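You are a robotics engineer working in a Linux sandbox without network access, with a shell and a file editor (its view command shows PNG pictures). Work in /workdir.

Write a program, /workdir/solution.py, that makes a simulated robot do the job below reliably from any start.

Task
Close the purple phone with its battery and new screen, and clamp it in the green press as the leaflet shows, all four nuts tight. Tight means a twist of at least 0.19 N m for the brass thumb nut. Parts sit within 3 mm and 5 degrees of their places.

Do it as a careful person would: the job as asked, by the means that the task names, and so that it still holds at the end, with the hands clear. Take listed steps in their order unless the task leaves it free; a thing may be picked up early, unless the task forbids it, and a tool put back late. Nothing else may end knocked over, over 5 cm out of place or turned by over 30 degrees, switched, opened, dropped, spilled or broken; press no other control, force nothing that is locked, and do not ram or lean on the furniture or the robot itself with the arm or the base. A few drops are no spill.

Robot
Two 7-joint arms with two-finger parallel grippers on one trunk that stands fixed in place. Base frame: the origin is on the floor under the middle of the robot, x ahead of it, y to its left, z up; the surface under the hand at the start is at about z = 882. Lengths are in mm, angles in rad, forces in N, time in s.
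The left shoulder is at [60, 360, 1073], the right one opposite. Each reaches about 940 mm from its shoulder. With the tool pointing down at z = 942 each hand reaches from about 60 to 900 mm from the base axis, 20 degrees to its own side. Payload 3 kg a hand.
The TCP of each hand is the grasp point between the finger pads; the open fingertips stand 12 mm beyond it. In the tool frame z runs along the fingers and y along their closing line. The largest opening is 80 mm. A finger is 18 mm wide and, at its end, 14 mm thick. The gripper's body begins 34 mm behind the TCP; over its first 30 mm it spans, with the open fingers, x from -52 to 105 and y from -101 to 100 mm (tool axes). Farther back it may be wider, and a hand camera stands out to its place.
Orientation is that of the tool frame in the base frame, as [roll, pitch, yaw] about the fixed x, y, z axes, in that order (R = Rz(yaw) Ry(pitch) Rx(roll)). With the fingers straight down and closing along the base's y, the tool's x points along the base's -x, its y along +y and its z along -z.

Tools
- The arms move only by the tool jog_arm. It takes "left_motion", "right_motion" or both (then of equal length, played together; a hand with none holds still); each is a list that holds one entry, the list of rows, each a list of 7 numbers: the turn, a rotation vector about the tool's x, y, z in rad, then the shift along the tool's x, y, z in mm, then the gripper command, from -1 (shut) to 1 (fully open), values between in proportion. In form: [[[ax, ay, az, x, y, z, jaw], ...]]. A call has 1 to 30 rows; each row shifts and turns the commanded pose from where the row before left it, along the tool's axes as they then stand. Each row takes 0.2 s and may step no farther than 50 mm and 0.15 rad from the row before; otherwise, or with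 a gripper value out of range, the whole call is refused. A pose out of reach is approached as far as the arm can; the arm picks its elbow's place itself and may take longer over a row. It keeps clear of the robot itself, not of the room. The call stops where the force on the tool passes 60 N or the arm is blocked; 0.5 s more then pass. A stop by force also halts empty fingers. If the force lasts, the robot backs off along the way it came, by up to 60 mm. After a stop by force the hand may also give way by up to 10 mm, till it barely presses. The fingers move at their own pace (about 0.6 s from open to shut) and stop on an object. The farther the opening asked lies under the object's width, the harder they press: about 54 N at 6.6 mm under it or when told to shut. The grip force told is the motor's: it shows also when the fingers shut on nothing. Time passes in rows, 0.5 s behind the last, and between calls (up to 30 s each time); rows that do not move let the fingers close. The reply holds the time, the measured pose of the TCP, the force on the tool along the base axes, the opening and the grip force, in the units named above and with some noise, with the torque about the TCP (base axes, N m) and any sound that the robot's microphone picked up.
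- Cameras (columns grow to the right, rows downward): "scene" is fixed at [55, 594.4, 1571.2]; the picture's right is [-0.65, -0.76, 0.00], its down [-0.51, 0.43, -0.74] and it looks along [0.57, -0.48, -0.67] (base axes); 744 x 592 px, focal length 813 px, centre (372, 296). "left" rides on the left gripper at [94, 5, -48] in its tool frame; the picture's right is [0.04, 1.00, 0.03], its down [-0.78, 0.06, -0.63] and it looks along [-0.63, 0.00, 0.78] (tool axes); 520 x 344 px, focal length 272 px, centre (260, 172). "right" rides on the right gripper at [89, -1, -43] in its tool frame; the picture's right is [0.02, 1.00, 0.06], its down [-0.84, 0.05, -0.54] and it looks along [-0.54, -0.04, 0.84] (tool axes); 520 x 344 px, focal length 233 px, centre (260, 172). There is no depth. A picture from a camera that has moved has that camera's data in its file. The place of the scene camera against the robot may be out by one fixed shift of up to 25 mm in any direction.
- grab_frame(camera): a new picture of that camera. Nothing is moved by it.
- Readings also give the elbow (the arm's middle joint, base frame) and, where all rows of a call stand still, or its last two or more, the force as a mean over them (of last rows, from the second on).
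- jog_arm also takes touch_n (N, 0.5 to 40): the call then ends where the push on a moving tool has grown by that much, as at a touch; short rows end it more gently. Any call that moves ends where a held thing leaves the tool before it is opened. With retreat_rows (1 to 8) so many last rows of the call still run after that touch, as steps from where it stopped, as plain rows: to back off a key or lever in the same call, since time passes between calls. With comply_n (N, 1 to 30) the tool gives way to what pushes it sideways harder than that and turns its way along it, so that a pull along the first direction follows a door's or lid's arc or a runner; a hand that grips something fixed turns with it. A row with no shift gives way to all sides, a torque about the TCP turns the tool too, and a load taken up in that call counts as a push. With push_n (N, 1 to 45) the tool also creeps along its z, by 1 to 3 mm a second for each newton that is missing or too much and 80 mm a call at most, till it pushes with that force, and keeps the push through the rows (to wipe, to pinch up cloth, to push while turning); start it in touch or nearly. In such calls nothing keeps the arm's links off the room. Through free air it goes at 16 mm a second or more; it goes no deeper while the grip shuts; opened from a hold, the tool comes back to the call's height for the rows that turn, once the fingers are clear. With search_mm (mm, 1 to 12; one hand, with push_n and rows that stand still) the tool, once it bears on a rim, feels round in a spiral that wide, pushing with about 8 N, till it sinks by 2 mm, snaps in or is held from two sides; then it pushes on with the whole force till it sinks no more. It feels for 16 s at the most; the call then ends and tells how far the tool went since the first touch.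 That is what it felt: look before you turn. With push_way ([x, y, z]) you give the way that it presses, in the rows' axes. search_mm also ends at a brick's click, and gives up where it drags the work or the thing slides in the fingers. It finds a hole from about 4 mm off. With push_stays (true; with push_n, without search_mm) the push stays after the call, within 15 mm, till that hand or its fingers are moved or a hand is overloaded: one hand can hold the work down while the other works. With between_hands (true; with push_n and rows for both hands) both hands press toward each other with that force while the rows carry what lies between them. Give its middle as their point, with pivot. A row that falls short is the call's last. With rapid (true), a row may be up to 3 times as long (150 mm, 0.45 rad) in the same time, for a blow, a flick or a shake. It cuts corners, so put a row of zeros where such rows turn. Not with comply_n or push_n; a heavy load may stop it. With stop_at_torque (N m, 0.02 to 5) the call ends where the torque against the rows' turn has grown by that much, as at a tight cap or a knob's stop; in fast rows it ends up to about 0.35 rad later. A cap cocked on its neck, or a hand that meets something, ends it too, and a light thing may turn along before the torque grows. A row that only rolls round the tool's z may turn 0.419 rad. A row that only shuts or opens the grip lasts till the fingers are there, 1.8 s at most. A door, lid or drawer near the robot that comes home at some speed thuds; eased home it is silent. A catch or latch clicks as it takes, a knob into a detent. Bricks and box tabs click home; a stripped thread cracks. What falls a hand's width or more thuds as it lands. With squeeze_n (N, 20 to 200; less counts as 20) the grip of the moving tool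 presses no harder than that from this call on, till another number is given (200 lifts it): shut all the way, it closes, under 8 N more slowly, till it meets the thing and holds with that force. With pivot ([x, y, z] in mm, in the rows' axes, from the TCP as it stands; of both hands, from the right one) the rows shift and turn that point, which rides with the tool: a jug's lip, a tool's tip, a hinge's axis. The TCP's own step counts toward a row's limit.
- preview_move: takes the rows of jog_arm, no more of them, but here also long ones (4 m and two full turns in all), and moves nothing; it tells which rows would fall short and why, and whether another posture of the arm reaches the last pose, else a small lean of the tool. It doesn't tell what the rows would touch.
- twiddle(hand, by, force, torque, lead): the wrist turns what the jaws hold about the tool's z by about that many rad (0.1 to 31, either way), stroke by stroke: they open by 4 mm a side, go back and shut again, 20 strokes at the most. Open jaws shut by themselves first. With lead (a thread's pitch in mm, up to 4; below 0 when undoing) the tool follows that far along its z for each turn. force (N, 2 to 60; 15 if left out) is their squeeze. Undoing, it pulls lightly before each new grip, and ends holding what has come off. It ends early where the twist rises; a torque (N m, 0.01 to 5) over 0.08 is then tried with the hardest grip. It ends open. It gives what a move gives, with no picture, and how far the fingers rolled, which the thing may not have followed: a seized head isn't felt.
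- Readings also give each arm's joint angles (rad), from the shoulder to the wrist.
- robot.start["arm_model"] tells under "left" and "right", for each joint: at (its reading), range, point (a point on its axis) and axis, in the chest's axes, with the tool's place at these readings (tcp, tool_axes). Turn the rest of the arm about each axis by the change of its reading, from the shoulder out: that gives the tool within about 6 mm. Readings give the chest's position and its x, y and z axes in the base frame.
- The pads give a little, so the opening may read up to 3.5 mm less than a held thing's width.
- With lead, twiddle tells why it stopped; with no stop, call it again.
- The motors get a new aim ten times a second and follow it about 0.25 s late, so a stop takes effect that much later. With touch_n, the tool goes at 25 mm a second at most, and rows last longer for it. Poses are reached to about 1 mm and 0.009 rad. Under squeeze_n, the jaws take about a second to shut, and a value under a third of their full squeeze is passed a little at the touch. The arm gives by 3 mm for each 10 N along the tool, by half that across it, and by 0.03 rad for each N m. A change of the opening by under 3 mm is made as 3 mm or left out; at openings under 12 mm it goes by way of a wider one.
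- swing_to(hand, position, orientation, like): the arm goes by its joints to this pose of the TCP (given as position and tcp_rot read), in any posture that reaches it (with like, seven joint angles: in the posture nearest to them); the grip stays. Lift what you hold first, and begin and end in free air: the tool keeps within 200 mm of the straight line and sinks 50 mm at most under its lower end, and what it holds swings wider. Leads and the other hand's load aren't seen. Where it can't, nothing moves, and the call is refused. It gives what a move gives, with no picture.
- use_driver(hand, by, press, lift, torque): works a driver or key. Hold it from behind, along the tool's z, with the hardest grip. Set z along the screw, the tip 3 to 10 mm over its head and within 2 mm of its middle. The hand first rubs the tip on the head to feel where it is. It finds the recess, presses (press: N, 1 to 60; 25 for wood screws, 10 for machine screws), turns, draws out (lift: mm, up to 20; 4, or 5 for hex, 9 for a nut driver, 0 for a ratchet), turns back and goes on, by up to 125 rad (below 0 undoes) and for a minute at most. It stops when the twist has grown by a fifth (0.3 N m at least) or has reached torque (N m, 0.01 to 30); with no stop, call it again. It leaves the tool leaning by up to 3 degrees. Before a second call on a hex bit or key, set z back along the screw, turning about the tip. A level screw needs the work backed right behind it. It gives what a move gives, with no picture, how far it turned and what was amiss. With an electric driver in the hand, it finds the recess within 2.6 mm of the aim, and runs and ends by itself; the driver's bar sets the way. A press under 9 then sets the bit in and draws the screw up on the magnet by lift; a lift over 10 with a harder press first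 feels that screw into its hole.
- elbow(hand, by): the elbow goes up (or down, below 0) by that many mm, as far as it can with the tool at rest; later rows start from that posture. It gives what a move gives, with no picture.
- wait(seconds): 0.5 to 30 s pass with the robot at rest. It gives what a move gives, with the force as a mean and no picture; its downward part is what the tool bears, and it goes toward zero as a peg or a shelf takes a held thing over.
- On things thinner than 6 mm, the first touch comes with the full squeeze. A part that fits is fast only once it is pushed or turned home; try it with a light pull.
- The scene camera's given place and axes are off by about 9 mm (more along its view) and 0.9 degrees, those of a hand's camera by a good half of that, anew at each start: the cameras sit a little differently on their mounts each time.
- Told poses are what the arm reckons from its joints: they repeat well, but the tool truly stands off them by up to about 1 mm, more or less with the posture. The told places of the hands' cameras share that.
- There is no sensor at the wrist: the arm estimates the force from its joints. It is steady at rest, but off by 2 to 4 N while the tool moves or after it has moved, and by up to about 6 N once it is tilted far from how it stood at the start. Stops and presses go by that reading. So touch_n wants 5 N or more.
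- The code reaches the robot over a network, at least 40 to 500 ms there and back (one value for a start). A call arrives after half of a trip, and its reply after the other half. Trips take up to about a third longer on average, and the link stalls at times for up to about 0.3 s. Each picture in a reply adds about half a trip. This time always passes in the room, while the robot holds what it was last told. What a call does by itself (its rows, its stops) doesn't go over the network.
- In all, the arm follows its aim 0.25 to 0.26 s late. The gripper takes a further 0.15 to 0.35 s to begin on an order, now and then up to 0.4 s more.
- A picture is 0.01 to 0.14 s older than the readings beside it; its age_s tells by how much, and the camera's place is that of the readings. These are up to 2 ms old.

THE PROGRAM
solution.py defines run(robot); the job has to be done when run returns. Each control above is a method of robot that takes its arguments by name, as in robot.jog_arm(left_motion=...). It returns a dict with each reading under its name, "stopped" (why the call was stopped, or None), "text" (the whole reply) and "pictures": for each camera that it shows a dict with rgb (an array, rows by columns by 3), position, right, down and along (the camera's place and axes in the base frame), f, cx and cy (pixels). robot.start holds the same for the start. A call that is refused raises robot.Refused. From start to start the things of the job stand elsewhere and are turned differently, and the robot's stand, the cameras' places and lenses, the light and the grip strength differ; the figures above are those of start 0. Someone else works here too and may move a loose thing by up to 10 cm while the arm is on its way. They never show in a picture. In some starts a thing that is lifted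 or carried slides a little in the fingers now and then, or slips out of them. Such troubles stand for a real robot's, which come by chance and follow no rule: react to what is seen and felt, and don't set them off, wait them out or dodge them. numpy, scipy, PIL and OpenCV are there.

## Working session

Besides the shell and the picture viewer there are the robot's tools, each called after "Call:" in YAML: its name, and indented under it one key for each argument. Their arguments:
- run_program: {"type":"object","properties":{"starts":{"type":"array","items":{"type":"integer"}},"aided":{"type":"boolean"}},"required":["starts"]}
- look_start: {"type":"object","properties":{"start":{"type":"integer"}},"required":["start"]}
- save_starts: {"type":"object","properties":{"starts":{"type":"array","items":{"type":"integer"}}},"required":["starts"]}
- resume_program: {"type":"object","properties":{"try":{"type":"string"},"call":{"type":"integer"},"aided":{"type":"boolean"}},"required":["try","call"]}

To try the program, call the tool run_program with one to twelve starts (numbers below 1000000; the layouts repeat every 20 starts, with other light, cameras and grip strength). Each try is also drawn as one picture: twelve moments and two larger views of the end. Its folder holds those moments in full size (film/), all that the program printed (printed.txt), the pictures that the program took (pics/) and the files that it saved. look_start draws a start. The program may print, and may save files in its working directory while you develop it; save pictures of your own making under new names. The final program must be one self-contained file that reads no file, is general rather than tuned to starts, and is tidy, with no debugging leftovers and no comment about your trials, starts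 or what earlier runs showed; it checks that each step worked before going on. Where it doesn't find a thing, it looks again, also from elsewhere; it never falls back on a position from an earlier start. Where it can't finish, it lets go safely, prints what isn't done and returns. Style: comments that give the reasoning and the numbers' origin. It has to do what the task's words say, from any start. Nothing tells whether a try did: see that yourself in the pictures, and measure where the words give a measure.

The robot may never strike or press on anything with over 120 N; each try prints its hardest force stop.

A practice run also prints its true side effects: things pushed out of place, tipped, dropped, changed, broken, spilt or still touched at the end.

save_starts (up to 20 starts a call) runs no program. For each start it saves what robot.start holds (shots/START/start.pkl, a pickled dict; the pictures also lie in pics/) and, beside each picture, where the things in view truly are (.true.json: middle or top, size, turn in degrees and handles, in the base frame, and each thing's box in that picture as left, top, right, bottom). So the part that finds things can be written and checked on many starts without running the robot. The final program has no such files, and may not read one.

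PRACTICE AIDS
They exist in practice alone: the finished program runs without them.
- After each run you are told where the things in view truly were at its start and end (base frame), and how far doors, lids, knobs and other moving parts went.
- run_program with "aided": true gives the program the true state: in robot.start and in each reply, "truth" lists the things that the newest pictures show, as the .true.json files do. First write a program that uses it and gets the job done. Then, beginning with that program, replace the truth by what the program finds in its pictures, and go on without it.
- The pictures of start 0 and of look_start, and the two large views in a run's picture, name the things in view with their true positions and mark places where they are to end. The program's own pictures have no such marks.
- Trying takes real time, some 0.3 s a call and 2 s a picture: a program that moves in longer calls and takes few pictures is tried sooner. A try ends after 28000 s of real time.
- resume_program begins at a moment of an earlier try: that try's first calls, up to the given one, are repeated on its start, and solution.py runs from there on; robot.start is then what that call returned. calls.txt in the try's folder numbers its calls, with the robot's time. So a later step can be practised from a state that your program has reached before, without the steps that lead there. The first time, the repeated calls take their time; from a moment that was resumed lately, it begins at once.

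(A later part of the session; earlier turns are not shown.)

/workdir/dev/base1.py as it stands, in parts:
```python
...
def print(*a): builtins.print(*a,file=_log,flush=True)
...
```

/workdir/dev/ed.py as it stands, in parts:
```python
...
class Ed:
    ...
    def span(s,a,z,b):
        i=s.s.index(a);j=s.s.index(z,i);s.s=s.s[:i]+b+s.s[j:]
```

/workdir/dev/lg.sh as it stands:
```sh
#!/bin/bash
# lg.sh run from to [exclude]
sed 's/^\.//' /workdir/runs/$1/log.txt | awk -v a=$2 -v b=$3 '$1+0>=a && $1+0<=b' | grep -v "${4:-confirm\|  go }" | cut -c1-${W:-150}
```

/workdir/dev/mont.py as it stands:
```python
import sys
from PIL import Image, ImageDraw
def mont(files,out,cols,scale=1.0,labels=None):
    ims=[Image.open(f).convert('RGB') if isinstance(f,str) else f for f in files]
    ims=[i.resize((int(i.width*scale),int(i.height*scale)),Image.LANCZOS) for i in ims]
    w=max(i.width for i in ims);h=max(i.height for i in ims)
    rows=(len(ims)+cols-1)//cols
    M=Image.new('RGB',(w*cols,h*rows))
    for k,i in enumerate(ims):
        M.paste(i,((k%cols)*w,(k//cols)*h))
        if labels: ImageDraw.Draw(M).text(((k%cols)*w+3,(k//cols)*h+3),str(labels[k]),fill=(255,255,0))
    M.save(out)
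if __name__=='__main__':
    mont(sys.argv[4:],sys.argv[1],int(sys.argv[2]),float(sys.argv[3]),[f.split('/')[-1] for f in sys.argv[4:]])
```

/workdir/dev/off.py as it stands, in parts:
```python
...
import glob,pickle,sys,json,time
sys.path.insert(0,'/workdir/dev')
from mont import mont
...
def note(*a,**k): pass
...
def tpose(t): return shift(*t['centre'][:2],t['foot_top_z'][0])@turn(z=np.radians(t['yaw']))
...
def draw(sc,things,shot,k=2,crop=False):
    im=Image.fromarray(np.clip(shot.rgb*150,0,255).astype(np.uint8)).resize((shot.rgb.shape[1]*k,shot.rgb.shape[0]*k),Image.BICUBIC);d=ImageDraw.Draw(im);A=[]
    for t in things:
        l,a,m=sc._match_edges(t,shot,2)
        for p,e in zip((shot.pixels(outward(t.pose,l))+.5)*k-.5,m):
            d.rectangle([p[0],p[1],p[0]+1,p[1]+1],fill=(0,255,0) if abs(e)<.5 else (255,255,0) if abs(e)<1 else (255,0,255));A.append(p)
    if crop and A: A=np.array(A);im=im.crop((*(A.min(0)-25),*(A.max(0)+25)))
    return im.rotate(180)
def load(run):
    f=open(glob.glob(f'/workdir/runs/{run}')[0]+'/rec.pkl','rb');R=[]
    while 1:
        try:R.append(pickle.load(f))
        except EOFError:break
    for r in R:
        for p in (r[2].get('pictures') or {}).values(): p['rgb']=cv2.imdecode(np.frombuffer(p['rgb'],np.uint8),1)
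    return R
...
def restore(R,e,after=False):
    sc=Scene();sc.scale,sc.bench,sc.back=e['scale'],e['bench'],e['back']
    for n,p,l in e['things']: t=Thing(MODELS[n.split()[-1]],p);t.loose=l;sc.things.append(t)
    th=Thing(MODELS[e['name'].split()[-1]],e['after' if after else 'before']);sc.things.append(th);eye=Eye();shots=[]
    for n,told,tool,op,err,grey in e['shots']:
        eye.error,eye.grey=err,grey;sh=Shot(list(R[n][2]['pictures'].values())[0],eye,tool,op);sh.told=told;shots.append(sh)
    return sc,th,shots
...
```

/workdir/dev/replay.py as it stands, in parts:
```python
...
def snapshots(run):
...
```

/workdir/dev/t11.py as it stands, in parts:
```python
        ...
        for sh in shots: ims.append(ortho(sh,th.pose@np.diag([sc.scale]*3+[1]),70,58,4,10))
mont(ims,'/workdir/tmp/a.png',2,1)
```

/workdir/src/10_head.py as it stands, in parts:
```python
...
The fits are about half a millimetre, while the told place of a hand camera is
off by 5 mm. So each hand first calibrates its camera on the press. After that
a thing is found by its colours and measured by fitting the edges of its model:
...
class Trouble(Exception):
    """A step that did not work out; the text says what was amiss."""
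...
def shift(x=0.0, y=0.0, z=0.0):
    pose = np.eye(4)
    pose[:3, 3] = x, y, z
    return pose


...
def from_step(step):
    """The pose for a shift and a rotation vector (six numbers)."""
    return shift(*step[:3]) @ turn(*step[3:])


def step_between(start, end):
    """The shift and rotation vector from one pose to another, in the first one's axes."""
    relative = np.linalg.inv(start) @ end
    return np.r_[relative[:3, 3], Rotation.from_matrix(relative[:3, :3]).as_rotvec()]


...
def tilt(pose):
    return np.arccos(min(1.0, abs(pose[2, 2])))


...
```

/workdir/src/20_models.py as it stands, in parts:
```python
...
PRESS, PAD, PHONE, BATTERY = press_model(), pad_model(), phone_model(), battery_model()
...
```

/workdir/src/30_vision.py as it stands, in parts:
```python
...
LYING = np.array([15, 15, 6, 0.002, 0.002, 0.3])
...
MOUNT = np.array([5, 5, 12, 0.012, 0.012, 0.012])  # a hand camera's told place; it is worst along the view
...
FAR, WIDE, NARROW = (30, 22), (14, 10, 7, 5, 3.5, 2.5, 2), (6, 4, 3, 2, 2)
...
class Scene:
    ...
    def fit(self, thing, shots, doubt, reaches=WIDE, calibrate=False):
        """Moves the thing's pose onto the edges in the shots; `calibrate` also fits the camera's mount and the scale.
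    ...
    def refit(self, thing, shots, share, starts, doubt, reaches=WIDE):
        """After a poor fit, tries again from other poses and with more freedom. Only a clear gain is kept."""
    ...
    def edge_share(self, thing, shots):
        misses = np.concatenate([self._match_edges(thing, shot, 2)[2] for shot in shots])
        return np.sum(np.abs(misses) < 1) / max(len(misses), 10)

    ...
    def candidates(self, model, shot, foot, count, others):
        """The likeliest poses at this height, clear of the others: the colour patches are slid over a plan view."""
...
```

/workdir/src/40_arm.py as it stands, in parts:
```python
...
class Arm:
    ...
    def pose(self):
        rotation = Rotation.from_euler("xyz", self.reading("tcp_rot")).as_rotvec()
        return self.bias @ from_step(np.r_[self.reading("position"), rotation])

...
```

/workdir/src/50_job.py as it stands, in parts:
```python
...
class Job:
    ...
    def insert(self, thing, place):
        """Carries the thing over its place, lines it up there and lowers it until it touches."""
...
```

```bash
cd /workdir && cat dev/replay.py; for d in runs/01[346]*; do echo -n "$(basename $d) "; grep "  cal " $d/log.txt | awk '{printf "%s ",$4}'; echo; done; cat > tmp/v.py <<'E'
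import sys; sys.path.insert(0,'/workdir/dev')
from off import *
R=load('016_start122'); S=snapshots('016_start122')
C=[e for e in S if e['who']=='calibrate']
e=C[7]; print(e['n'],len(e['shots']))
sc,th,shots=restore(R,e,True)
print([round(sc.edge_share(th,[s]),2) for s in shots])
for n,*_ in e['shots']:
    r=R[n][2]; print(n,list(r['pictures'].values())[0].get('age_s'),[(t['centre'],t['yaw']) for t in r['truth'] if t['name'].endswith('press')])
mont([draw(sc,[th],s,2,True).resize((490,490)) for s in shots],'tmp/a.png',3)
E
rm -f tmp/a.png; python tmp/v.py
```

```text
"""replays a run with its own solution.py and stores a snapshot before and after every fit"""
import sys,os,pickle,glob,numpy as np,cv2
def snapshots(run):
    d=glob.glob(f'/workdir/runs/{run}')[0];out='/workdir/tmp/snap_'+os.path.basename(d)+'.pkl'
    if os.path.exists(out): return pickle.load(open(out,'rb'))
    if os.path.exists(d+'/snap.pkl'):
        f=open(d+'/snap.pkl','rb');S=[]
        while 1:
            try:S.append(pickle.load(f))
            except EOFError:return S
    from off import load
    R=load(run);src=open(d+'/solution.py').read().split('# ======== development')[0];G={'note':lambda *a,**k:None};exec(src,G);S=[];N=[0]
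    class Fake:
        start=R[0][2];Refused=KeyError
        def __getattr__(s,n):
            def f(**k): N[0]+=1;assert R[N[0]][0]==n;return R[N[0]][2]
            return f
    look=G['Arm'].look
    def lk(s): sh=look(s);sh.n=N[0];return sh
    G['Arm'].look=lk;fit=G['Scene'].fit
    def ft(s,th,shots,doubt,*a,**k):
        e=dict(n=N[0],who=sys._getframe(1).f_code.co_name,name=th.model.name,before=th.pose,doubt=doubt,a=a,k=k,scale=s.scale,bench=s.bench,back=s.back,things=[(t.model.name,t.pose,t.loose) for t in s.things if t is not th],shots=[(x.n,x.told,x.tool,x.opening,x.eye.error,x.eye.grey) for x in shots])
        e['share']=q=fit(s,th,shots,doubt,*a,**k);e['after']=th.pose;S.append(e);return q
    G['Scene'].fit=ft;G['run'](Fake());pickle.dump(S,open(out,'wb'));return S
013_start101 0.74 0.75 0.76 0.77 0.79 0.79 0.86 0.89 0.90 0.86 0.86 0.86 
013_start102 0.84 0.67 0.72 0.75 0.85 0.86 0.92 0.93 0.94 0.88 0.89 0.90 
013_start103 0.86 0.83 0.83 0.82 0.83 0.84 0.87 0.88 0.90 0.86 0.87 0.87 
013_start104 0.93 0.85 0.89 0.89 0.90 0.90 0.84 0.87 0.87 0.86 0.86 0.87 
013_start105 0.83 0.83 0.82 0.83 0.85 0.85 0.79 0.85 0.86 0.84 0.85 0.86 
013_start108 0.85 0.84 0.85 0.85 0.86 0.87 0.88 0.91 0.91 0.91 0.91 0.91 
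013_start109 0.84 0.82 0.82 0.84 0.85 0.86 0.83 0.89 0.90 0.88 0.89 0.89 
013_start111 0.89 0.85 0.84 0.84 0.85 0.86 0.87 0.91 0.91 0.90 0.90 0.91 
013_start113 0.86 0.84 0.84 0.81 0.83 0.85 0.89 0.93 0.93 0.92 0.92 0.92 
013_start116 0.85 0.86 0.86 0.85 0.86 0.86 0.85 0.84 0.85 0.84 0.84 0.85 
013_start118 0.78 0.77 0.78 0.78 0.80 0.80 0.89 0.88 0.88 0.88 0.88 0.88 
013_start119 0.81 0.80 0.80 0.79 0.81 0.81 0.86 0.90 0.91 0.88 0.89 0.88 
014_start102 0.86 0.73 0.82 0.83 0.85 0.86 0.93 0.94 0.95 0.89 0.91 0.90 
014_start109 0.82 0.82 0.82 0.84 0.85 0.85 0.84 0.88 0.91 0.88 0.88 0.89 
014_start118 0.77 0.77 0.78 0.78 0.79 0.80 0.89 0.88 0.89 0.88 0.88 0.88 
016_start108 0.88 0.86 0.86 0.86 0.87 0.88 0.86 0.88 0.90 0.90 0.90 0.91 
016_start118 0.76 0.77 0.77 0.77 0.78 0.79 0.91 0.89 0.88 0.88 0.88 0.88 
016_start122 0.83 0.59 0.65 0.68 0.71 0.73 0.95 0.96 0.96 0.93 0.93 0.93 
016_start129 0.81 0.79 0.79 0.81 0.83 0.84 0.80 0.87 0.87 0.86 0.87 0.87 
22 6
[np.float64(0.56), np.float64(0.25), np.float64(0.4), np.float64(0.63), np.float64(0.65), np.float64(0.67)]
12 0.031 [([579.0, 152.0, 899.0], -6.0)]
14 0.026 [([579.0, 152.0, 899.0], -6.0)]
16 0.035 [([579.0, 152.0, 899.0], -6.0)]
18 0.036 [([579.0, 152.0, 899.0], -6.0)]
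20 0.045 [([579.0, 152.0, 899.0], -6.0)]
22 0.02 [([579.0, 152.0, 899.0], -6.0)]
```

View /workdir/tmp/a.png

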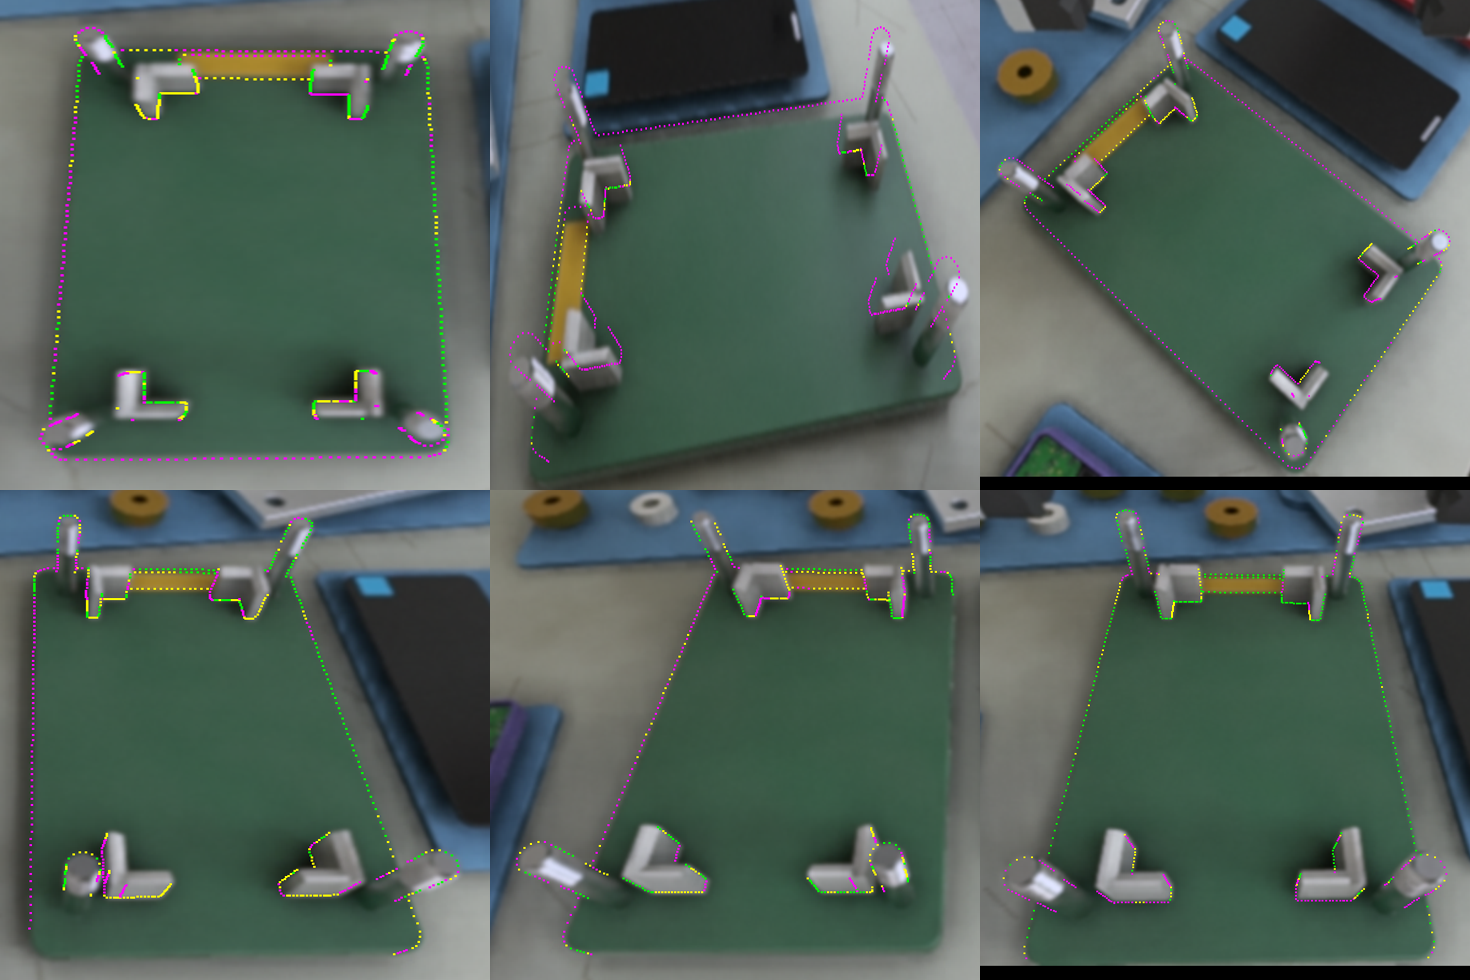

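```bash
cd /workdir && W=150 bash dev/lg.sh 016_start129 118 135; echo ...; W=150 bash dev/lg.sh 016_start129 211 300 'confirm\|  go \|press '; tail -22 runs/016_start129/log.txt | cut -c1-150
```

```text
118 153   grasp <642.0 -43.2 915.6 h72.6 t0.0> clear 56.42 room -3.80 merit 2.54
120 156   lies [0.87, 0.79] <642.0 -42.5 893.0 h72.6 t0.0> TRUE 642 -43 893 h-107 t0
121 159   short -0.48 [-0.6 0.3 0.5 4.5 -2.8 -0.6] [-0.8 -1.5 3.3]
122 160   gripped 19.40 19.18 43.80
124 163   STOP stopped in row 5 (right hand): the held thing left the tool; the commanded pose is now the measured one
124 163 TROUBLE the right arm did not get where it was sent (stopped in row 5 (right hand): the held thing left the tool; the commanded pose is now th
127 167   press True 0.86 [0.0 -0.1 0.0 0.0 0.0 0.6] <456.7 120.7 882.3 h-13.6 t0.1> TRUE 456 121 882 h-14 t0
127 167   inspect 0.40 [-0.00 0.02] [9.7 3.8 -12.9 19.4 -86.4 30.8] TRUE 642 -42 893 h-107 t0
129 169   press True 0.83 [-0.3 0.0 -0.0 0.0 -0.0 -0.6] <456.4 120.8 882.3 h-13.7 t0.1> TRUE 456 121 882 h-14 t0
129 169   inspect 0.41 [0.11 0.97] [-4.3 2.3 5.8 -5.9 12.5 -5.9] TRUE 642 -42 893 h-107 t0
129 169 ADD pressure plate
131 171   found pressure plate <642.6 -41.7 893.3 h73.4 t0.0> TRUE 642 -42 893 h-107 t0
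133 174   grasp <642.2 -41.6 915.6 h73.5 t0.0> clear 10.63 room -3.35 merit 2.64
135 177   lies [0.91, 0.81] <642.3 -41.0 893.0 h73.5 t0.1> TRUE 642 -42 893 h-107 t0
...
213 283 ADD nut
215 285   refit nut 1.00 <612.2 207.7 884.4 h-9.8 t29.1>
215 285   grasp <608.9 207.9 898.3 h-2.5 t0.0> clear 9.05 room 117.47 merit 9.42
217 288   lies [1.0, 0.81] <613.0 207.0 885.4 h-11.3 t34.6> TRUE 608 207 876 h-45 t32
217 288   grasp <609.2 207.6 899.0 h-8.9 t0.0> clear 9.77 room 119.28 merit 9.46
219 290   lies [1.0, 0.8, 0.83] <613.5 206.6 885.8 h-12.3 t37.2> TRUE 608 207 876 h-45 t32
220 292   short 0.39 [0.0 0.0 -0.4 -1.4 2.3 -2.7] [0.2 -0.8 4.0]
221 294   gripped 24.70 26.73 16.40
224 302   STOP stopped in row 13 (left hand): the force on the tool changed by as much as was asked; the commanded pose now lies on the row's line, as
224 302   aside <441.6 -104.8 907.0 h-13.7 t34.7> 1.65 TRUE 620 149 886 h20 t0
228 306 ADD nut
230 309   grasp <436.8 -103.3 907.2 h-13.7 t0.0> clear 2.00 room 210.80 merit 7.00
232 311   lies [0.89, 0.95] <436.2 -103.1 892.9 h-13.7 t0.0> TRUE 435 -103 893 h-36 t0
233 314   short -0.28 [-0.0 0.5 0.3 3.6 -3.0 -1.7] [0.0 -0.1 1.7]
234 316   gripped 24.70 26.73 16.70
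237 321   held 0.84 [0.0 0.3 0.5 -0.0 0.0 0.0] 24.70 17.00 TRUE 397 177 973 h46 t0
239 322   held 0.94 [-0.0 0.0 -0.5 -0.0 0.0 -0.0] 24.70 16.80 TRUE 397 176 944 h46 t0
239 322   off 0 [0.8 0.8 0.3 -0.9 2.2 -3.4]
240 324   down -0.03 [-0.2 -0.4 0.0 1.2 -3.7 5.6] [-1.5 1.1 6.9] 24.70
241 328   stroke 5.02 0.80 False <397.9 177.0 953.3 h140.1 t0.4> [-1.9 1.1 8.0] -3.13 24.70 TRUE 398 177 938 h118 t0
242 329   pull 0.00 [0.7 -2.4 -2.7]
247 338 ADD nut
249 340   grasp <642.7 87.4 899.9 h-10.0 t0.0> clear 5.42 room 63.85 merit 9.94
251 342   lies [0.89, 0.97] <641.7 87.7 886.3 h-0.0 t0.0> TRUE 641 88 886 h161 t0
252 344   short 0.39 [-0.6 -0.4 -0.4 1.6 -2.1 -3.9] [1.0 -0.6 1.8]
253 346   gripped 26.20 26.73 17.20
255 349   SOUND ['heard: thud']
255 349   STOP stopped in row 5 (left hand): the held thing left the tool; the commanded pose is now the measured one
255 349 TROUBLE the left arm did not get where it was sent (stopped in row 5 (left hand): the held thing left the tool; the commanded pose is now the 
258 352 ADD nut
270 366   refit nut 0.69 <652.0 115.2 893.6 h-84.5 t84.5>
270 366   refit nut 0.83 <654.4 100.5 890.5 h72.1 t84.4>
270 366   refit nut 0.97 <615.1 148.8 896.9 h0.8 t13.0>
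270 366   refit nut 0.72 <631.5 99.4 907.5 h78.8 t85.8>
270 366   refit nut 0.82 <592.0 152.2 921.2 h3.2 t62.3>
270 366   refit nut 0.69 <580.0 134.3 934.4 h-26.9 t62.2>
270 366   refit nut 0.72 <593.1 151.5 920.7 h41.7 t60.4>
270 366   refit nut 0.73 <581.3 149.7 932.5 h40.4 t69.6>
270 366   refit nut 0.79 <571.4 147.6 942.5 h-5.3 t77.2>
270 366   refit nut 0.81 <569.5 131.9 944.7 h87.5 t78.9>
270 366   refit nut 0.86 <577.1 134.6 946.6 h-28.6 t73.5>
270 366   refit nut 0.68 <686.7 67.2 861.3 h-135.0 t83.6>
270 366   refit nut 0.69 <654.2 91.8 888.4 h69.2 t80.8>
270 366   refit nut 0.72 <664.9 81.4 879.8 h-120.5 t81.1>
270 366   refit nut 0.80 <706.4 54.6 844.6 h-154.2 t79.2>
270 366   refit nut 0.75 <606.1 155.9 899.1 h0.4 t10.6>
270 366   refit nut 0.72 <662.5 153.6 905.0 h2.1 t10.8>
270 366   refit nut 0.76 <665.2 150.5 902.4 h-2.3 t9.9>
270 366   refit nut 0.77 <674.1 148.2 896.3 h2.8 t6.6>
270 366   refit nut 0.72 <676.2 74.0 869.7 h-138.1 t82.7>
270 366   refit nut 0.65 <592.7 164.3 912.4 h-2.4 t15.0>
270 366   refit nut 0.73 <606.6 157.2 899.5 h1.4 t9.2>
270 366   refit nut 0.67 <661.0 152.0 905.6 h-5.1 t9.6>
270 366   refit nut 0.66 <653.2 103.3 882.0 h-0.6 t57.4>
270 366   refit nut 0.72 <651.9 103.7 884.4 h64.7 t79.2>
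270 366   refit nut 0.80 <652.3 103.7 884.3 h-3.4 t79.4>
270 366   refit nut 0.74 <646.8 101.7 893.6 h-2.8 t78.2>
270 366   refit nut 0.68 <678.7 142.3 892.8 h-0.4 t22.4>
270 366   refit nut 0.78 <682.4 138.4 891.7 h-0.5 t7.2>
270 366   refit nut 0.80 <625.1 150.3 883.2 h-2.5 t13.5>
270 366   refit nut 0.96 <648.8 88.9 882.0 h67.1 t85.0>
270 366   refit nut 0.92 <646.6 92.0 887.5 h69.0 t87.8>
270 366   refit nut 0.65 <673.7 148.9 904.6 h-32.4 t85.4>
270 366   refit nut 0.91 <626.0 144.0 885.4 h-3.3 t31.0>
270 366   refit nut 0.92 <644.9 94.0 891.4 h69.8 t89.0>
270 366   refit nut 0.92 <646.1 93.0 890.0 h76.2 t89.6>
270 366   refit nut 0.96 <648.2 90.1 884.9 h-91.3 t86.6>
270 366   refit nut 0.67 <683.7 147.4 894.1 h3.7 t14.3>
270 366   refit nut 0.84 <652.1 105.4 891.7 h53.8 t80.9>
270 366   refit nut 0.85 <654.0 106.2 891.6 h65.6 t85.8>
270 366   refit nut 0.91 <654.0 105.4 892.6 h47.6 t89.7>
270 366   fallen nut 0.75 <654.0 105.4 892.6 h47.6 t89.7> TRUE 644 104 881 h164 t90
270 366   refit nut 0.76 <673.5 132.9 879.8 h0.4 t75.0>
270 366   refit nut 0.67 <635.6 95.5 902.0 h48.8 t76.8>
270 366   refit nut 0.68 <652.4 105.1 892.8 h-15.7 t46.0>
270 366   refit nut 0.78 <639.1 96.9 900.9 h63.0 t81.7>
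270 366   refit nut 0.84 <636.7 94.7 903.4 h-0.3 t86.2>
270 366   refit nut 0.92 <570.8 117.0 922.3 h9.4 t50.6>
270 366   refit nut 0.92 <571.4 116.7 921.5 h2.4 t47.3>
270 366   refit nut 0.95 <580.6 123.3 916.2 h1.6 t7.9>
270 366   refit nut 1.00 <579.3 123.4 917.1 h2.7 t12.2>
270 366   refit nut 0.78 <551.5 106.3 938.6 h-6.3 t27.7>
270 366   refit nut 0.87 <549.7 102.1 937.9 h5.5 t49.3>
272 380   gone nut <654.0 105.4 892.6 h47.6 t89.7> 0.00 TRUE 644 104 881 h164 t90
272 380   grasp <621.7 149.0 900.2 h-30.0 t0.0> clear 13.89 room 92.95 merit 9.71
274 383   lies [0.89, 0.94] <620.8 149.3 886.2 h-0.0 t0.0> TRUE 620 149 886 h20 t0
275 387   short 0.60 [0.4 -0.2 -0.6 3.7 2.0 -3.0] [-0.2 -0.8 0.6]
276 388   gripped 26.20 26.73 16.60
279 393   held 0.88 [0.0 0.2 -0.1 -0.0 0.0 0.0] 26.20 17.50 TRUE 514 63 974 h112 t1
281 394   held 0.83 [-0.0 -0.4 0.5 0.0 0.0 -0.0] 26.20 16.90 TRUE 513 62 945 h113 t1
281 394   off 0 [0.4 0.2 -0.5 2.3 -1.7 -2.9]
282 397   down 0.16 [0.1 -0.3 -0.2 2.3 -1.7 -2.9] [-0.9 1.6 6.0] 24.70
283 401   stroke 5.03 0.80 False <514.8 62.8 954.1 h134.9 t0.2> [1.0 0.7 6.0] -3.31 24.70 TRUE 514 63 937 h-158 t0
284 402   pull 0.10 [3.8 -0.8 -2.4]
289 411 ADD nut
409 596   refit nut 0.68 <644.5 115.3 894.2 h-9.3 t89.2>
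409 596   refit nut 0.86 <650.6 104.2 892.8 h56.0 t81.3>
409 596   refit nut 0.86 <652.1 104.9 892.5 h65.5 t85.8>
.409 596   confirm nut 0.86 0.82 1.00 <652.1 104.9 892.5 h65.5 t85.8>
409 596   fallen nut 0.71 <652.1 104.9 892.5 h65.5 t85.8> TRUE 644 104 881 h164 t90
409 596   refit nut 0.70 <671.0 131.0 881.1 h-1.7 t72.8>
.409 596   confirm nut 0.70 0.70 1.00 <671.0 131.0 881.1 h-1.7 t72.8>
409 596   refit nut 0.78 <637.0 95.6 901.9 h53.1 t78.2>
409 596   refit nut 0.84 <640.1 97.3 900.3 h65.7 t83.1>
.409 596   confirm nut 0.84 0.78 1.00 <640.1 97.3 900.3 h65.7 t83.1>
.409 596   confirm nut 0.63 0.71 1.00 <668.0 128.6 897.9 h0.0 t0.0>
.409 596   confirm nut 0.40 0.61 1.00 <608.9 83.3 915.5 h0.0 t0.0>
.409 596   confirm nut 0.41 0.61 1.00 <640.2 109.9 914.5 h0.0 t0.0>
.409 596   confirm nut 0.31 0.51 1.00 <587.5 69.0 930.6 h0.0 t0.0>
.409 596   confirm nut 0.33 0.52 1.00 <613.4 91.9 930.3 h-0.0 t0.0>
.410 608   go left <646.4 106.3 1023.0 h-13.7 t0.0> [0.7 0.4 -0.3] [-1.6 2.0 -1.6]
.411 608   confirm nut 0.92 0.36 1.00 <646.1 97.5 892.1 h72.6 t88.4>
.411 608   confirm nut 0.36 0.53 1.00 <648.6 109.4 884.4 h0.0 t0.0>
411 608 TROUBLE the nut is not where it was
.412 611   go left <380.0 470.3 1202.3 h-0.0 t0.0> [1.8 -1.2 -0.5] [-0.4 -5.0 3.6]
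.413 613   straight left [-0.0 -0.7 -0.2 2.4 -0.1 1.5 -0.2] [-0.0 -0.2 -0.3 0.0 -0.0 0.0]
413 613 END cpu 90.90
```

```bash
cd /workdir && cat dev/ed.py; cat src/10_head.py; cat dev/x_prev.py | head -30; grep -h "left the tool\|SOUND" runs/0{0,10,11,12,13,14}*/log.txt | cut -c1-130 | grep -v TROUBLE
```

```text
import glob
class Ed:
    def __init__(s,n): s.f=glob.glob(f'/workdir/src/{n}*')[0];s.s=open(s.f).read()
    def __enter__(s): return s
    def __exit__(s,t,*a):
        if t is None: open(s.f,'w').write(s.s)
    def __call__(s,a,b):
        assert s.s.count(a)==1,(s.s.count(a),a)
        s.s=s.s.replace(a,b)
    def span(s,a,z,b):
        i=s.s.index(a);j=s.s.index(z,i);s.s=s.s[:i]+b+s.s[j:]
"""Closes the phone and clamps it in the screen press, in the leaflet's order.

Pad, phone, battery, screen, pad, pressure plate, four spacers, four thumb nuts.
The phone's green board and the screen's blue tab go to the press's yellow mark,
the battery's gold contact toward the phone's blue board.

The fits are about half a millimetre, while the told place of a hand camera is
off by 5 mm. So each hand first calibrates its camera on the press. After that
a thing is found by its colours and measured by fitting the edges of its model:
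before the grip, in the hand just over its place, and after it is let go.

Poses are 4 x 4 matrices; lengths are in mm, angles in rad.
"""
import contextlib

import cv2
import numpy as np
from scipy.spatial.transform import Rotation


class Trouble(Exception):
    """A step that did not work out; the text says what was amiss."""


# ---------------------------------------------------------------- geometry

UP = np.array([0.0, 0.0, 1.0])


def shift(x=0.0, y=0.0, z=0.0):
    pose = np.eye(4)
    pose[:3, 3] = x, y, z
    return pose


def turn(x=0.0, y=0.0, z=0.0):
    pose = np.eye(4)
    pose[:3, :3] = Rotation.from_rotvec([x, y, z]).as_matrix()
    return pose


def from_step(step):
    """The pose for a shift and a rotation vector (six numbers)."""
    return shift(*step[:3]) @ turn(*step[3:])


def step_between(start, end):
    """The shift and rotation vector from one pose to another, in the first one's axes."""
    relative = np.linalg.inv(start) @ end
    return np.r_[relative[:3, 3], Rotation.from_matrix(relative[:3, :3]).as_rotvec()]


def outward(pose, points):
    """Points given in the pose's frame, in the frame that the pose is given in."""
    return np.asarray(points) @ pose[:3, :3].T + pose[:3, 3]


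def inward(pose, points):
    return (np.asarray(points) - pose[:3, 3]) @ pose[:3, :3]


def unit(vectors):
    return vectors / (np.linalg.norm(vectors, axis=-1, keepdims=True) + 1e-9)


def wrap(angle, period=2 * np.pi):
    return (angle + period / 2) % period - period / 2


def heading(pose):
    """The turn about the vertical, read from the y axis, so that it suits things and tools alike."""
    return np.arctan2(-pose[0, 1], pose[1, 1])


def tilt(pose):
    return np.arccos(min(1.0, abs(pose[2, 2])))


def level_distance(one, other):
    return np.linalg.norm(one[:2, 3] - other[:2, 3])


DOWN = turn(y=np.pi)  # the tool with its fingers straight down, at heading 0


def _run(robot):
    job = Job(robot); job.scene.bench = 884; job.press = Thing(PRESS, shift(360, 277, 884) @ turn(z=0.227))
    def prev(arm, path):
        poses = [arm.aim] + path
        rows = [np.r_[s[3:], s[:3], 0].tolist() for s in (step_between(a, b) for a, b in zip(poses, poses[1:]))]
        return robot.preview_move(**{arm.side + "_motion": [rows]})["text"].replace("\n", " | ")[:420]
    for arm in (job.right, job.left):
        job.engage(arm)
        P = shift(288, 310, 884 + 110)
        top = arm.twist_range[1] - 0.4
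        for k, tw in enumerate(np.arange(top, arm.twist_range[0] + 0.3, -0.5)):
            T = P @ turn(z=tw + arm.bearing(P)) @ DOWN
            path = arm.line(arm.aim, T)
            text = prev(arm, path[:30])
            arm.play(path + [T])
            m = step_between(T, arm.pose)
            bad = np.linalg.norm(m[:3]) > 2 or np.linalg.norm(m[3:]) > .02
            print(arm.side, "%.1f h%.0f" % (tw, np.degrees(heading(T))), np.round(arm.pose[:3, 3] - T[:3, 3], 1), np.round(arm.reading("joint angles"), 2), text if bad and k % 3 == 0 else "")
            if bad: arm.aim = arm.pose
98 154   STOP stopped in row 4 (left hand): the held thing left the tool; the commanded pose is now the measured one
235 344   STOP stopped in row 7 (left hand): the held thing left the tool; the commanded pose is now the measured one
400 652   STOP stopped in row 11 (left hand): the held thing left the tool; the commanded pose is now the measured one
544 982   SOUND ['heard: thud, thud, thud']
282 539   STOP stopped in row 3 (left hand): the held thing left the tool; the commanded pose is now the measured one
292 561   STOP stopped in row 4 (left hand): the held thing left the tool; the commanded pose is now the measured one
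406 809   STOP stopped in row 9 (left hand): the held thing left the tool; the commanded pose is now the measured one
514 1059   STOP stopped in row 13 (left hand): the held thing left the tool; the commanded pose is now the measured one
46 69   STOP stopped in row 12 (right hand): the held thing left the tool; the commanded pose is now the measured one
50 75   STOP stopped in row 12 (right hand): the held thing left the tool; the commanded pose is now the measured one
54 79   STOP stopped in row 9 (right hand): the held thing left the tool; the commanded pose is now the measured one
55 80   STOP stopped in row 2 (right hand): the held thing left the tool; the commanded pose is now the measured one
57 90   STOP stopped in row 11 (right hand): the held thing left the tool; the commanded pose is now the measured one
```

```bash
cd /workdir && cat > tmp/e.py <<'E'
import sys; sys.path.insert(0,'/workdir/dev')
from ed import Ed
with Ed(30) as r:
    r('''    def edge_share(self, thing, shots):''','''    def line_up(self, thing, shot):
        """Finds the thing in this shot alone, and sways the shot's camera so that it shows the thing at its pose."""
        known = thing.pose
        self.refit(thing, [shot], 0, [known] + self.candidates(thing.model, shot, known[2, 3], 1, []), LYING)
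        shot.sway = step_between(shot.camera, known @ np.linalg.inv(thing.pose) @ shot.camera)
        thing.pose = known

    def edge_share(self, thing, shots):''')
with Ed(50) as r:
    r('''            if len(shots) < 3:
                scene.fit(press, shots, doubt, FAR, calibrate=True)
            share = scene.fit(press, shots, doubt, calibrate=True)
''','''            scene.line_up(press, shots[-1])  # or an edge of the press may be taken for that of a mat beside it
            share = scene.fit(press, shots, doubt, NARROW, calibrate=True)
''')
E
python tmp/e.py; cat > dev/t21.py <<'E'
import sys; sys.path.insert(0,'/workdir/dev')
from off import *
import os
rng=np.random.default_rng(int(sys.argv[1]))
for d in sorted(glob.glob('/workdir/runs/'+sys.argv[2])):
    run=os.path.basename(d); R=load(run); S=snapshots(run)
    C=[e for e in S if e['k'].get('calibrate') and len(e['shots'])==6]
    first=[e for e in S if e['k'].get('calibrate')][0]
    T=[t for t in R[C[0]['n']][2]['truth'] if t['name'].endswith('press') and 'yaw' in t][0]
    out=[]
    for e in (C[0],C[-1]):
        sc,th,shots=restore(R,e); sc.things=[th]; sc.back=shift(x=1000); sc.scale=0.97; th.pose=first['before']
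        eye=shots[0].eye; true=eye.error
        pert=np.eye(4) if sys.argv[1]=='0' else true@from_step(rng.normal(size=6)*MOUNT)
        if run=='016_start122': pert=np.eye(4)
        eye.error=np.eye(4)
        for s in shots: s.told=s.told@pert
        t0=time.process_time()
        for k in range(1,7):
            sc.line_up(th,shots[k-1])
            sh=sc.fit(th,shots[:k],LYING*[1,1,2,1,1,1],NARROW,calibrate=True)
        out.append("%.2f %s t%.1f s%.3f"%(sh,np.round(th.pose[:3,3]-tpose(T)[:3,3],1),np.degrees(tilt(th.pose)),sc.scale))
    print(run,' | '.join(out),'%.1fs'%(time.process_time()-t0),flush=True)
E
(python dev/t21.py 0 '01[36]*' > tmp/o0.txt &  python dev/t21.py 1 '01[36]*' > tmp/o1.txt; wait); cat tmp/o0.txt; cut -c13- tmp/o1.txt
```

```text
013_start101 0.79 [ 0.4  1.  -0.2] t0.2 s0.986 | 0.86 [-0.9  1.2  0.5] t0.2 s0.987 2.2s
013_start102 0.80 [-2.2 -1.2  4.6] t0.3 s0.977 | 0.90 [0.2 0.5 0.9] t0.1 s0.975 2.1s
013_start103 0.84 [-0.  -0.6  0.5] t0.1 s0.974 | 0.87 [-0.4  0.   0.7] t0.2 s0.976 4.2s
013_start104 0.90 [ 0.6 -0.4  0.2] t0.1 s0.944 | 0.87 [ 0.4 -0.1 -0.4] t0.3 s0.943 2.8s
013_start105 0.85 [ 0.2 -0.4  0.3] t0.2 s0.977 | 0.86 [ 0.3 -0.1 -0.2] t0.2 s0.978 3.6s
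013_start108 0.87 [-0.3  0.5  0.4] t0.1 s0.950 | 0.91 [0.3 0.1 0.1] t0.1 s0.950 3.3s
013_start109 0.86 [ 0.9 -0.4  0.2] t0.3 s0.966 | 0.89 [ 0.6 -0.4  0.3] t0.1 s0.967 2.2s
013_start111 0.86 [-0.1  0.2  0.6] t0.1 s0.942 | 0.91 [-0.8  0.8  0.8] t0.1 s0.942 3.5s
013_start113 0.85 [-0.2  0.1  0.6] t0.1 s0.969 | 0.92 [-0.4  0.1  0.8] t0.1 s0.969 2.8s
013_start116 0.87 [-0.  -0.1  0.9] t0.2 s0.996 | 0.85 [-0.3 -0.8 -0.4] t0.1 s0.994 5.1s
013_start118 0.80 [0.3 0.5 0.8] t0.1 s0.927 | 0.88 [-0.8  0.3  0.6] t0.1 s0.933 2.6s
013_start119 0.82 [-0.6 -0.2  0.5] t0.1 s0.985 | 0.88 [-0.4 -0.4  0.6] t0.2 s0.984 2.4s
016_start108 0.88 [-0.3  0.5 -0.7] t0.2 s0.950 | 0.91 [ 0.3  0.1 -0.2] t0.1 s0.950 6.1s
016_start118 0.79 [0.4 0.5 1.6] t0.1 s0.927 | 0.88 [-0.7  0.2 -0.1] t0.1 s0.932 5.8s
016_start122 0.80 [0.2 1.4 0.4] t0.3 s0.977 | 0.93 [0.7 0.2 0.6] t0.2 s0.974 3.1s
016_start129 0.84 [ 0.5 -0.2  0.2] t0.1 s0.969 | 0.87 [ 0.5 -1.1  0.4] t0.1 s0.969 2.4s
 0.80 [ 0.4  1.1 -0.3] t0.2 s0.986 | 0.86 [-0.9  1.2  0.5] t0.2 s0.987 2.0s
 0.86 [ 0.1  1.  -0.2] t0.1 s0.978 | 0.90 [0.2 0.5 0.7] t0.1 s0.976 2.2s
 0.84 [-0.  -0.6  0.3] t0.1 s0.974 | 0.87 [-0.5  0.   0.7] t0.1 s0.976 4.1s
 0.90 [ 0.6 -0.4 -0.1] t0.1 s0.944 | 0.87 [ 0.4 -0.1 -0.4] t0.3 s0.943 3.0s
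 0.85 [ 0.2 -0.4  0.4] t0.2 s0.977 | 0.86 [ 0.3 -0.1 -0.3] t0.2 s0.978 3.5s
 0.87 [-0.3  0.5  0.4] t0.1 s0.950 | 0.91 [0.3 0.1 0.3] t0.1 s0.951 3.6s
 0.86 [ 0.8 -0.4  0.4] t0.2 s0.966 | 0.89 [ 0.6 -0.4  0.2] t0.1 s0.966 2.3s
 0.86 [-0.1  0.2  0.7] t0.1 s0.942 | 0.91 [-0.7  0.8  0.8] t0.1 s0.942 3.4s
 0.85 [-0.2  0.1  0.7] t0.1 s0.969 | 0.92 [-0.4  0.1  0.8] t0.1 s0.969 2.4s
 0.87 [-0.  -0.1  0.9] t0.2 s0.996 | 0.85 [-0.3 -0.9 -0.3] t0.0 s0.994 4.9s
 0.80 [0.3 0.6 0.8] t0.2 s0.928 | 0.88 [-0.8  0.3  0.7] t0.1 s0.933 2.6s
 0.81 [-0.6 -0.2  0.6] t0.1 s0.986 | 0.89 [-0.4 -0.4  0.5] t0.2 s0.985 2.3s
 0.88 [-0.3  0.5 -0.8] t0.2 s0.950 | 0.91 [ 0.3  0.1 -0.2] t0.1 s0.950 6.1s
 0.79 [0.4 0.5 1.7] t0.1 s0.927 | 0.88 [-0.7  0.2 -0. ] t0.1 s0.932 5.9s
 0.80 [0.2 1.4 0.4] t0.3 s0.977 | 0.93 [0.7 0.2 0.6] t0.2 s0.974 2.8s
 0.84 [ 0.5 -0.2  0.4] t0.1 s0.969 | 0.87 [ 0.5 -1.1  0.5] t0.1 s0.969 2.4s
```

```bash
cd /workdir && cat > tmp/v.py <<'E'
import sys; sys.path.insert(0,'/workdir/dev')
from off import *
ims=[]
for run in ('013_start102','016_start122'):
    R=load(run); S=snapshots(run)
    C=[e for e in S if e['k'].get('calibrate') and len(e['shots'])==6]
    first=[e for e in S if e['k'].get('calibrate')][0]
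    sc,th,shots=restore(R,C[0]); sc.things=[th]; sc.back=shift(x=1000); sc.scale=0.97; th.pose=first['before']; shots[0].eye.error=np.eye(4)
    for k in range(1,7):
        sh=shots[k-1]; known=th.pose; o=[]
        for st in [known]+sc.candidates(PRESS,sh,known[2,3],1,[]):
            th.pose=st
            if k==2 and run[2]=='3': ims.append(draw(sc,[th],sh,1))
            o.append((step_between(known,st)[[0,1,5]]*[1,1,57],round(sc.fit(th,[sh],LYING),2).item(),step_between(known,th.pose)[[0,1,2,5]]*[1,1,1,57]))
            if k==2 and run[2]=='3': ims.append(draw(sc,[th],sh,1))
        th.pose=known
        sc.line_up(th,sh)
        print(k,o,round(sc.fit(th,shots[:k],LYING*[1,1,2,1,1,1],NARROW,calibrate=True),2),th.pose[:3,3])
mont(ims,'tmp/a.png',2)
E
rm -f tmp/a.png; python tmp/v.py | sed 's/array//g'
```

```text
1 [(([0., 0., 0.]), 0.83, ([ -1.71,   2.01, -26.53,  -0.03])), (([-9.38,  0.57,  3.27]), 0.83, ([ -1.7 ,   2.  , -26.52,  -0.03]))] 0.84 [577.19 147.5  880.66]
2 [(([ 0., -0., -0.]), 0.34, ([-4.61,  0.44, -4.32,  2.74])), (([-3.84,  7.31,  3.29]), 0.4, ([-7.73,  7.83,  6.3 ,  2.77]))] 0.6 [576.61 148.48 878.33]
3 [(([ 0., -0., -0.]), 0.81, ([-3.13,  2.48, -6.94, -0.06])), (([-4.15,  1.18,  3.58]), 0.81, ([-3.13,  2.47, -6.93, -0.07]))] 0.65 [578.88 151.96 887.92]
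4 [(([-0.,  0.,  0.]), 0.87, ([-5.63,  0.19, -1.99,  0.11])), (([-6.2 , -0.88, -3.19]), 0.87, ([-5.6 ,  0.14, -2.08,  0.11]))] 0.74 [577.05 151.46 877.14]
5 [(([ 0.,  0., -0.]), 0.92, ([-1.99, -0.5 , -0.98, -0.06])), (([-0.96, -1.88,  2.72]), 0.92, ([-1.97, -0.54, -0.95, -0.06]))] 0.78 [576.77 150.75 874.7 ]
6 [(([ 0.,  0., -0.]), 0.9, ([ 0.  ,  0.18, -0.34,  0.02])), (([ 0.76, -2.01,  3.57]), 0.88, ([ 0.08,  0.12, -0.5 ,  0.02]))] 0.8 [576.76 150.76 874.63]
1 [(([0., 0., 0.]), 0.83, ([-0.02,  0.74,  0.29,  0.28])), (([ 0.09,  0.26, -3.11]), 0.83, ([-0.02,  0.74,  0.28,  0.27]))] 0.83 [579.41 147.2  867.28]
2 [(([ 0., -0.,  0.]), 0.29, ([-5.11, -1.59,  5.05,  0.04])), (([-5.22,  5.69, -3.39]), 0.69, ([-7.22,  4.1 ,  0.64, -0.05]))] 0.76 [578.38 152.83 867.63]
3 [(([0., 0., 0.]), 0.78, ([ 0.25,  0.12, -0.34,  0.1 ])), (([-0.3 , -4.8 ,  3.55]), 0.77, ([ 0.25,  0.09, -0.34,  0.09]))] 0.77 [578.64 153.03 868.09]
4 [(([-0., -0.,  0.]), 0.73, ([ 0.87, -0.5 ,  0.33, -0.07])), (([ 2.75, -0.13, -3.31]), 0.73, ([ 0.85, -0.53,  0.31, -0.08]))] 0.76 [578.99 153.13 869.67]
5 [(([ 0.,  0., -0.]), 0.9, ([ 0.54, -0.21,  0.28, -0.12])), (([ 0.41, -2.44,  3.76]), 0.9, ([ 0.45, -0.33,  0.47, -0.11]))] 0.78 [579.14 153.31 870.22]
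6 [(([0., 0., 0.]), 0.86, ([0.3 , 0.21, 0.07, 0.04])), (([ 0.75, -2.07,  3.55]), 0.86, ([0.28, 0.14, 0.12, 0.02]))] 0.8 [579.19 153.41 870.38]
```

View /workdir/tmp/a.png

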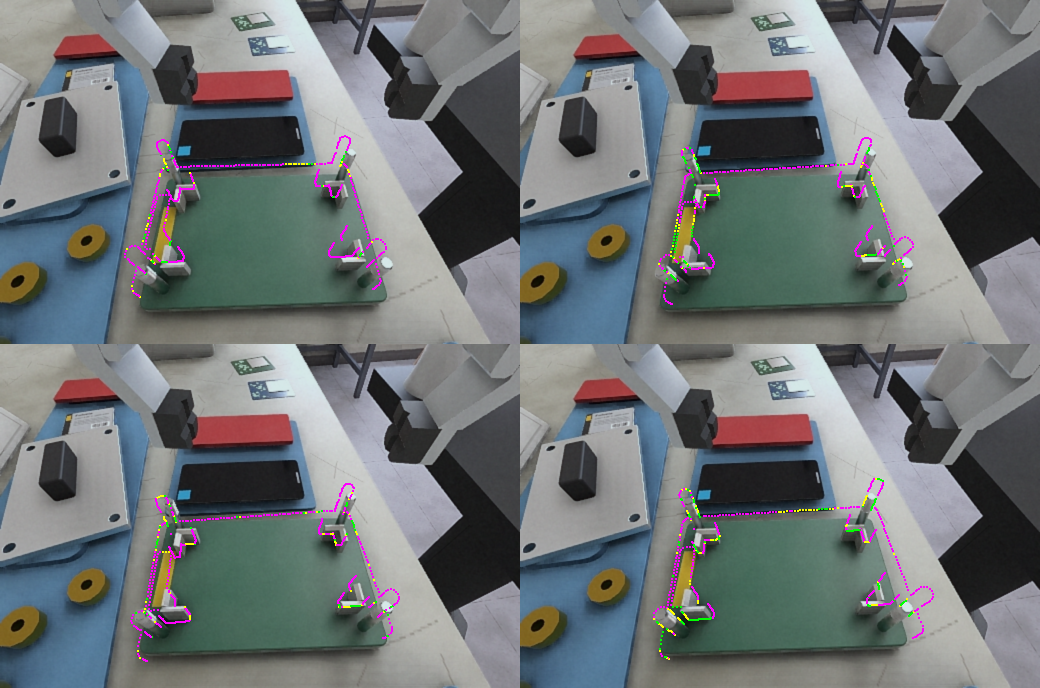

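```bash
cd /workdir && cat > tmp/e.py <<'E'
import sys; sys.path.insert(0,'/workdir/dev')
from ed import Ed
with Ed(30) as r:
    r.span('''    def line_up(self''','''    def edge_share(''','''    def line_up(self, thing, shot):
        """Finds the thing in this shot alone, and sways the shot's camera until it shows the thing at its pose.

        A wide search from one guess could take the edge of a mat for the thing's. Tells whether it was found.
        """
        known = thing.pose
        starts = [known @ shift(x, y) for x in range(-16, 17, 8) for y in range(-16, 17, 8)]
        share = self.refit(thing, [shot], self.fit(thing, [shot], LYING), starts, LYING, WIDE[2:])
        shot.sway = step_between(shot.camera, known @ np.linalg.inv(thing.pose) @ shot.camera) * (share > 0.6)
        thing.pose = known
        return share > 0.6

''')
with Ed(50) as r:
    r('''            scene.line_up(press, shots[-1])  # or an edge of the press may be taken for that of a mat beside it
            share = scene.fit(press, shots, doubt, NARROW, calibrate=True)
''','''            lined_up = [shot for shot in shots if scene.line_up(press, shot)]
            share = lined_up and scene.fit(press, lined_up, doubt, NARROW, calibrate=True)
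''')
    r('''note("  cal", share, step''','''note("  cal", share, len(lined_up), step''')
    r('''        if share < 0.55:
            raise Trouble(f"the {arm.side} camera''','''        if len(lined_up) < 4 or share < 0.55:
            raise Trouble(f"the {arm.side} camera''')
E
python tmp/e.py; python - <<'E'
s=open('/workdir/dev/t21.py').read()
s=s.replace('''            sc.line_up(th,shots[k-1])
            sh=sc.fit(th,shots[:k],''','''            L=[s for s in shots[:k] if sc.line_up(th,s)]; N+=str(len(L))
            sh=L and sc.fit(th,L,''').replace("t0=time.process_time()","t0=time.process_time();N=''")
s=s.replace('''        out.append("%.2f %s t%.1f s%.3f"%(sh,''','''        kn=th.pose;mn=[]
        for s in shots: mn.append(sc.fit(th,[s],LYING));th.pose=kn
        out.append(N+" min%.2f "%min(mn)+"%.2f %s t%.1f s%.3f"%(sh,''')
open('/workdir/dev/t21.py','w').write(s)
E
(python dev/t21.py 0 '01[36]*' > tmp/o0.txt &  python dev/t21.py 2 '01[36]*' > tmp/o1.txt; wait); cat tmp/o0.txt; cut -c13- tmp/o1.txt
```

```text
013_start101 123456 min0.73 0.79 [ 0.4  1.  -0.2] t0.2 s0.986 | 123456 min0.74 0.86 [-0.9  1.2  0.4] t0.2 s0.987 4.2s
013_start102 123456 min0.80 0.86 [ 0.1  1.  -0.4] t0.1 s0.978 | 123456 min0.73 0.90 [0.2 0.5 0.9] t0.1 s0.975 4.1s
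013_start103 123456 min0.77 0.84 [-0.  -0.6  0.5] t0.1 s0.974 | 123456 min0.74 0.87 [-0.4  0.   0.7] t0.2 s0.976 3.8s
013_start104 112456 min0.79 0.90 [ 0.6 -0.4  0.2] t0.1 s0.944 | 123456 min0.81 0.87 [ 0.4 -0.1 -0.4] t0.3 s0.942 2.3s
013_start105 123456 min0.81 0.85 [ 0.2 -0.4  0.3] t0.2 s0.977 | 123456 min0.77 0.86 [ 0.3 -0.1 -0.2] t0.2 s0.978 2.3s
013_start108 123456 min0.82 0.87 [-0.3  0.5  0.4] t0.1 s0.950 | 123456 min0.88 0.91 [0.3 0.1 0.1] t0.1 s0.950 2.2s
013_start109 123456 min0.80 0.86 [ 0.9 -0.4  0.2] t0.3 s0.966 | 123456 min0.81 0.89 [ 0.6 -0.4  0.3] t0.1 s0.967 2.3s
013_start111 123456 min0.79 0.86 [-0.1  0.2  0.6] t0.1 s0.942 | 123456 min0.85 0.91 [-0.8  0.8  0.8] t0.1 s0.942 2.3s
013_start113 123456 min0.75 0.85 [-0.2  0.1  0.6] t0.1 s0.969 | 123456 min0.88 0.92 [-0.4  0.1  0.8] t0.1 s0.969 2.3s
013_start116 113456 min0.81 0.87 [-0.  -0.1  0.9] t0.2 s0.996 | 123456 min0.82 0.85 [-0.3 -0.8 -0.4] t0.1 s0.994 3.0s
013_start118 123456 min0.77 0.80 [0.3 0.5 0.8] t0.1 s0.927 | 123456 min0.86 0.88 [-0.8  0.3  0.6] t0.1 s0.933 2.4s
013_start119 123456 min0.75 0.82 [-0.6 -0.2  0.5] t0.1 s0.985 | 123456 min0.77 0.88 [-0.4 -0.4  0.6] t0.2 s0.984 2.3s
016_start108 123456 min0.83 0.88 [-0.3  0.5 -0.7] t0.2 s0.950 | 123456 min0.85 0.91 [ 0.3  0.1 -0.2] t0.1 s0.950 2.4s
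016_start118 123456 min0.76 0.79 [0.4 0.5 1.6] t0.1 s0.927 | 123456 min0.86 0.88 [-0.7  0.2 -0.1] t0.1 s0.932 2.3s
016_start122 123456 min0.70 0.80 [0.2 1.4 0.4] t0.3 s0.977 | 123456 min0.84 0.93 [0.7 0.2 0.6] t0.2 s0.974 2.3s
016_start129 123456 min0.77 0.84 [ 0.5 -0.2  0.2] t0.1 s0.969 | 123456 min0.81 0.87 [ 0.5 -1.1  0.4] t0.1 s0.969 2.3s
 123456 min0.73 0.80 [ 0.4  1.1 -0.5] t0.2 s0.986 | 123456 min0.74 0.86 [-0.9  1.2  0.4] t0.2 s0.987 4.6sTraceback (most recent call last):
  File "/workdir/dev/t21.py", line 24, in <module>
    out.append(N+" min%.2f "%min(mn)+"%.2f %s t%.1f s%.3f"%(sh,np.round(th.pose[:3,3]-tpose(T)[:3,3],1),np.degrees(tilt(th.pose)),sc.scale))
                                     ~~~~~~~~~~~~~~~~~~~~~^~~~~~~~~~~~~~~~~~~~~~~~~~~~~~~~~~~~~~~~~~~~~~~~~~~~~~~~~~~~~~~~~~~~~~~~~~~~~~~~~
TypeError: must be real number, not list
```

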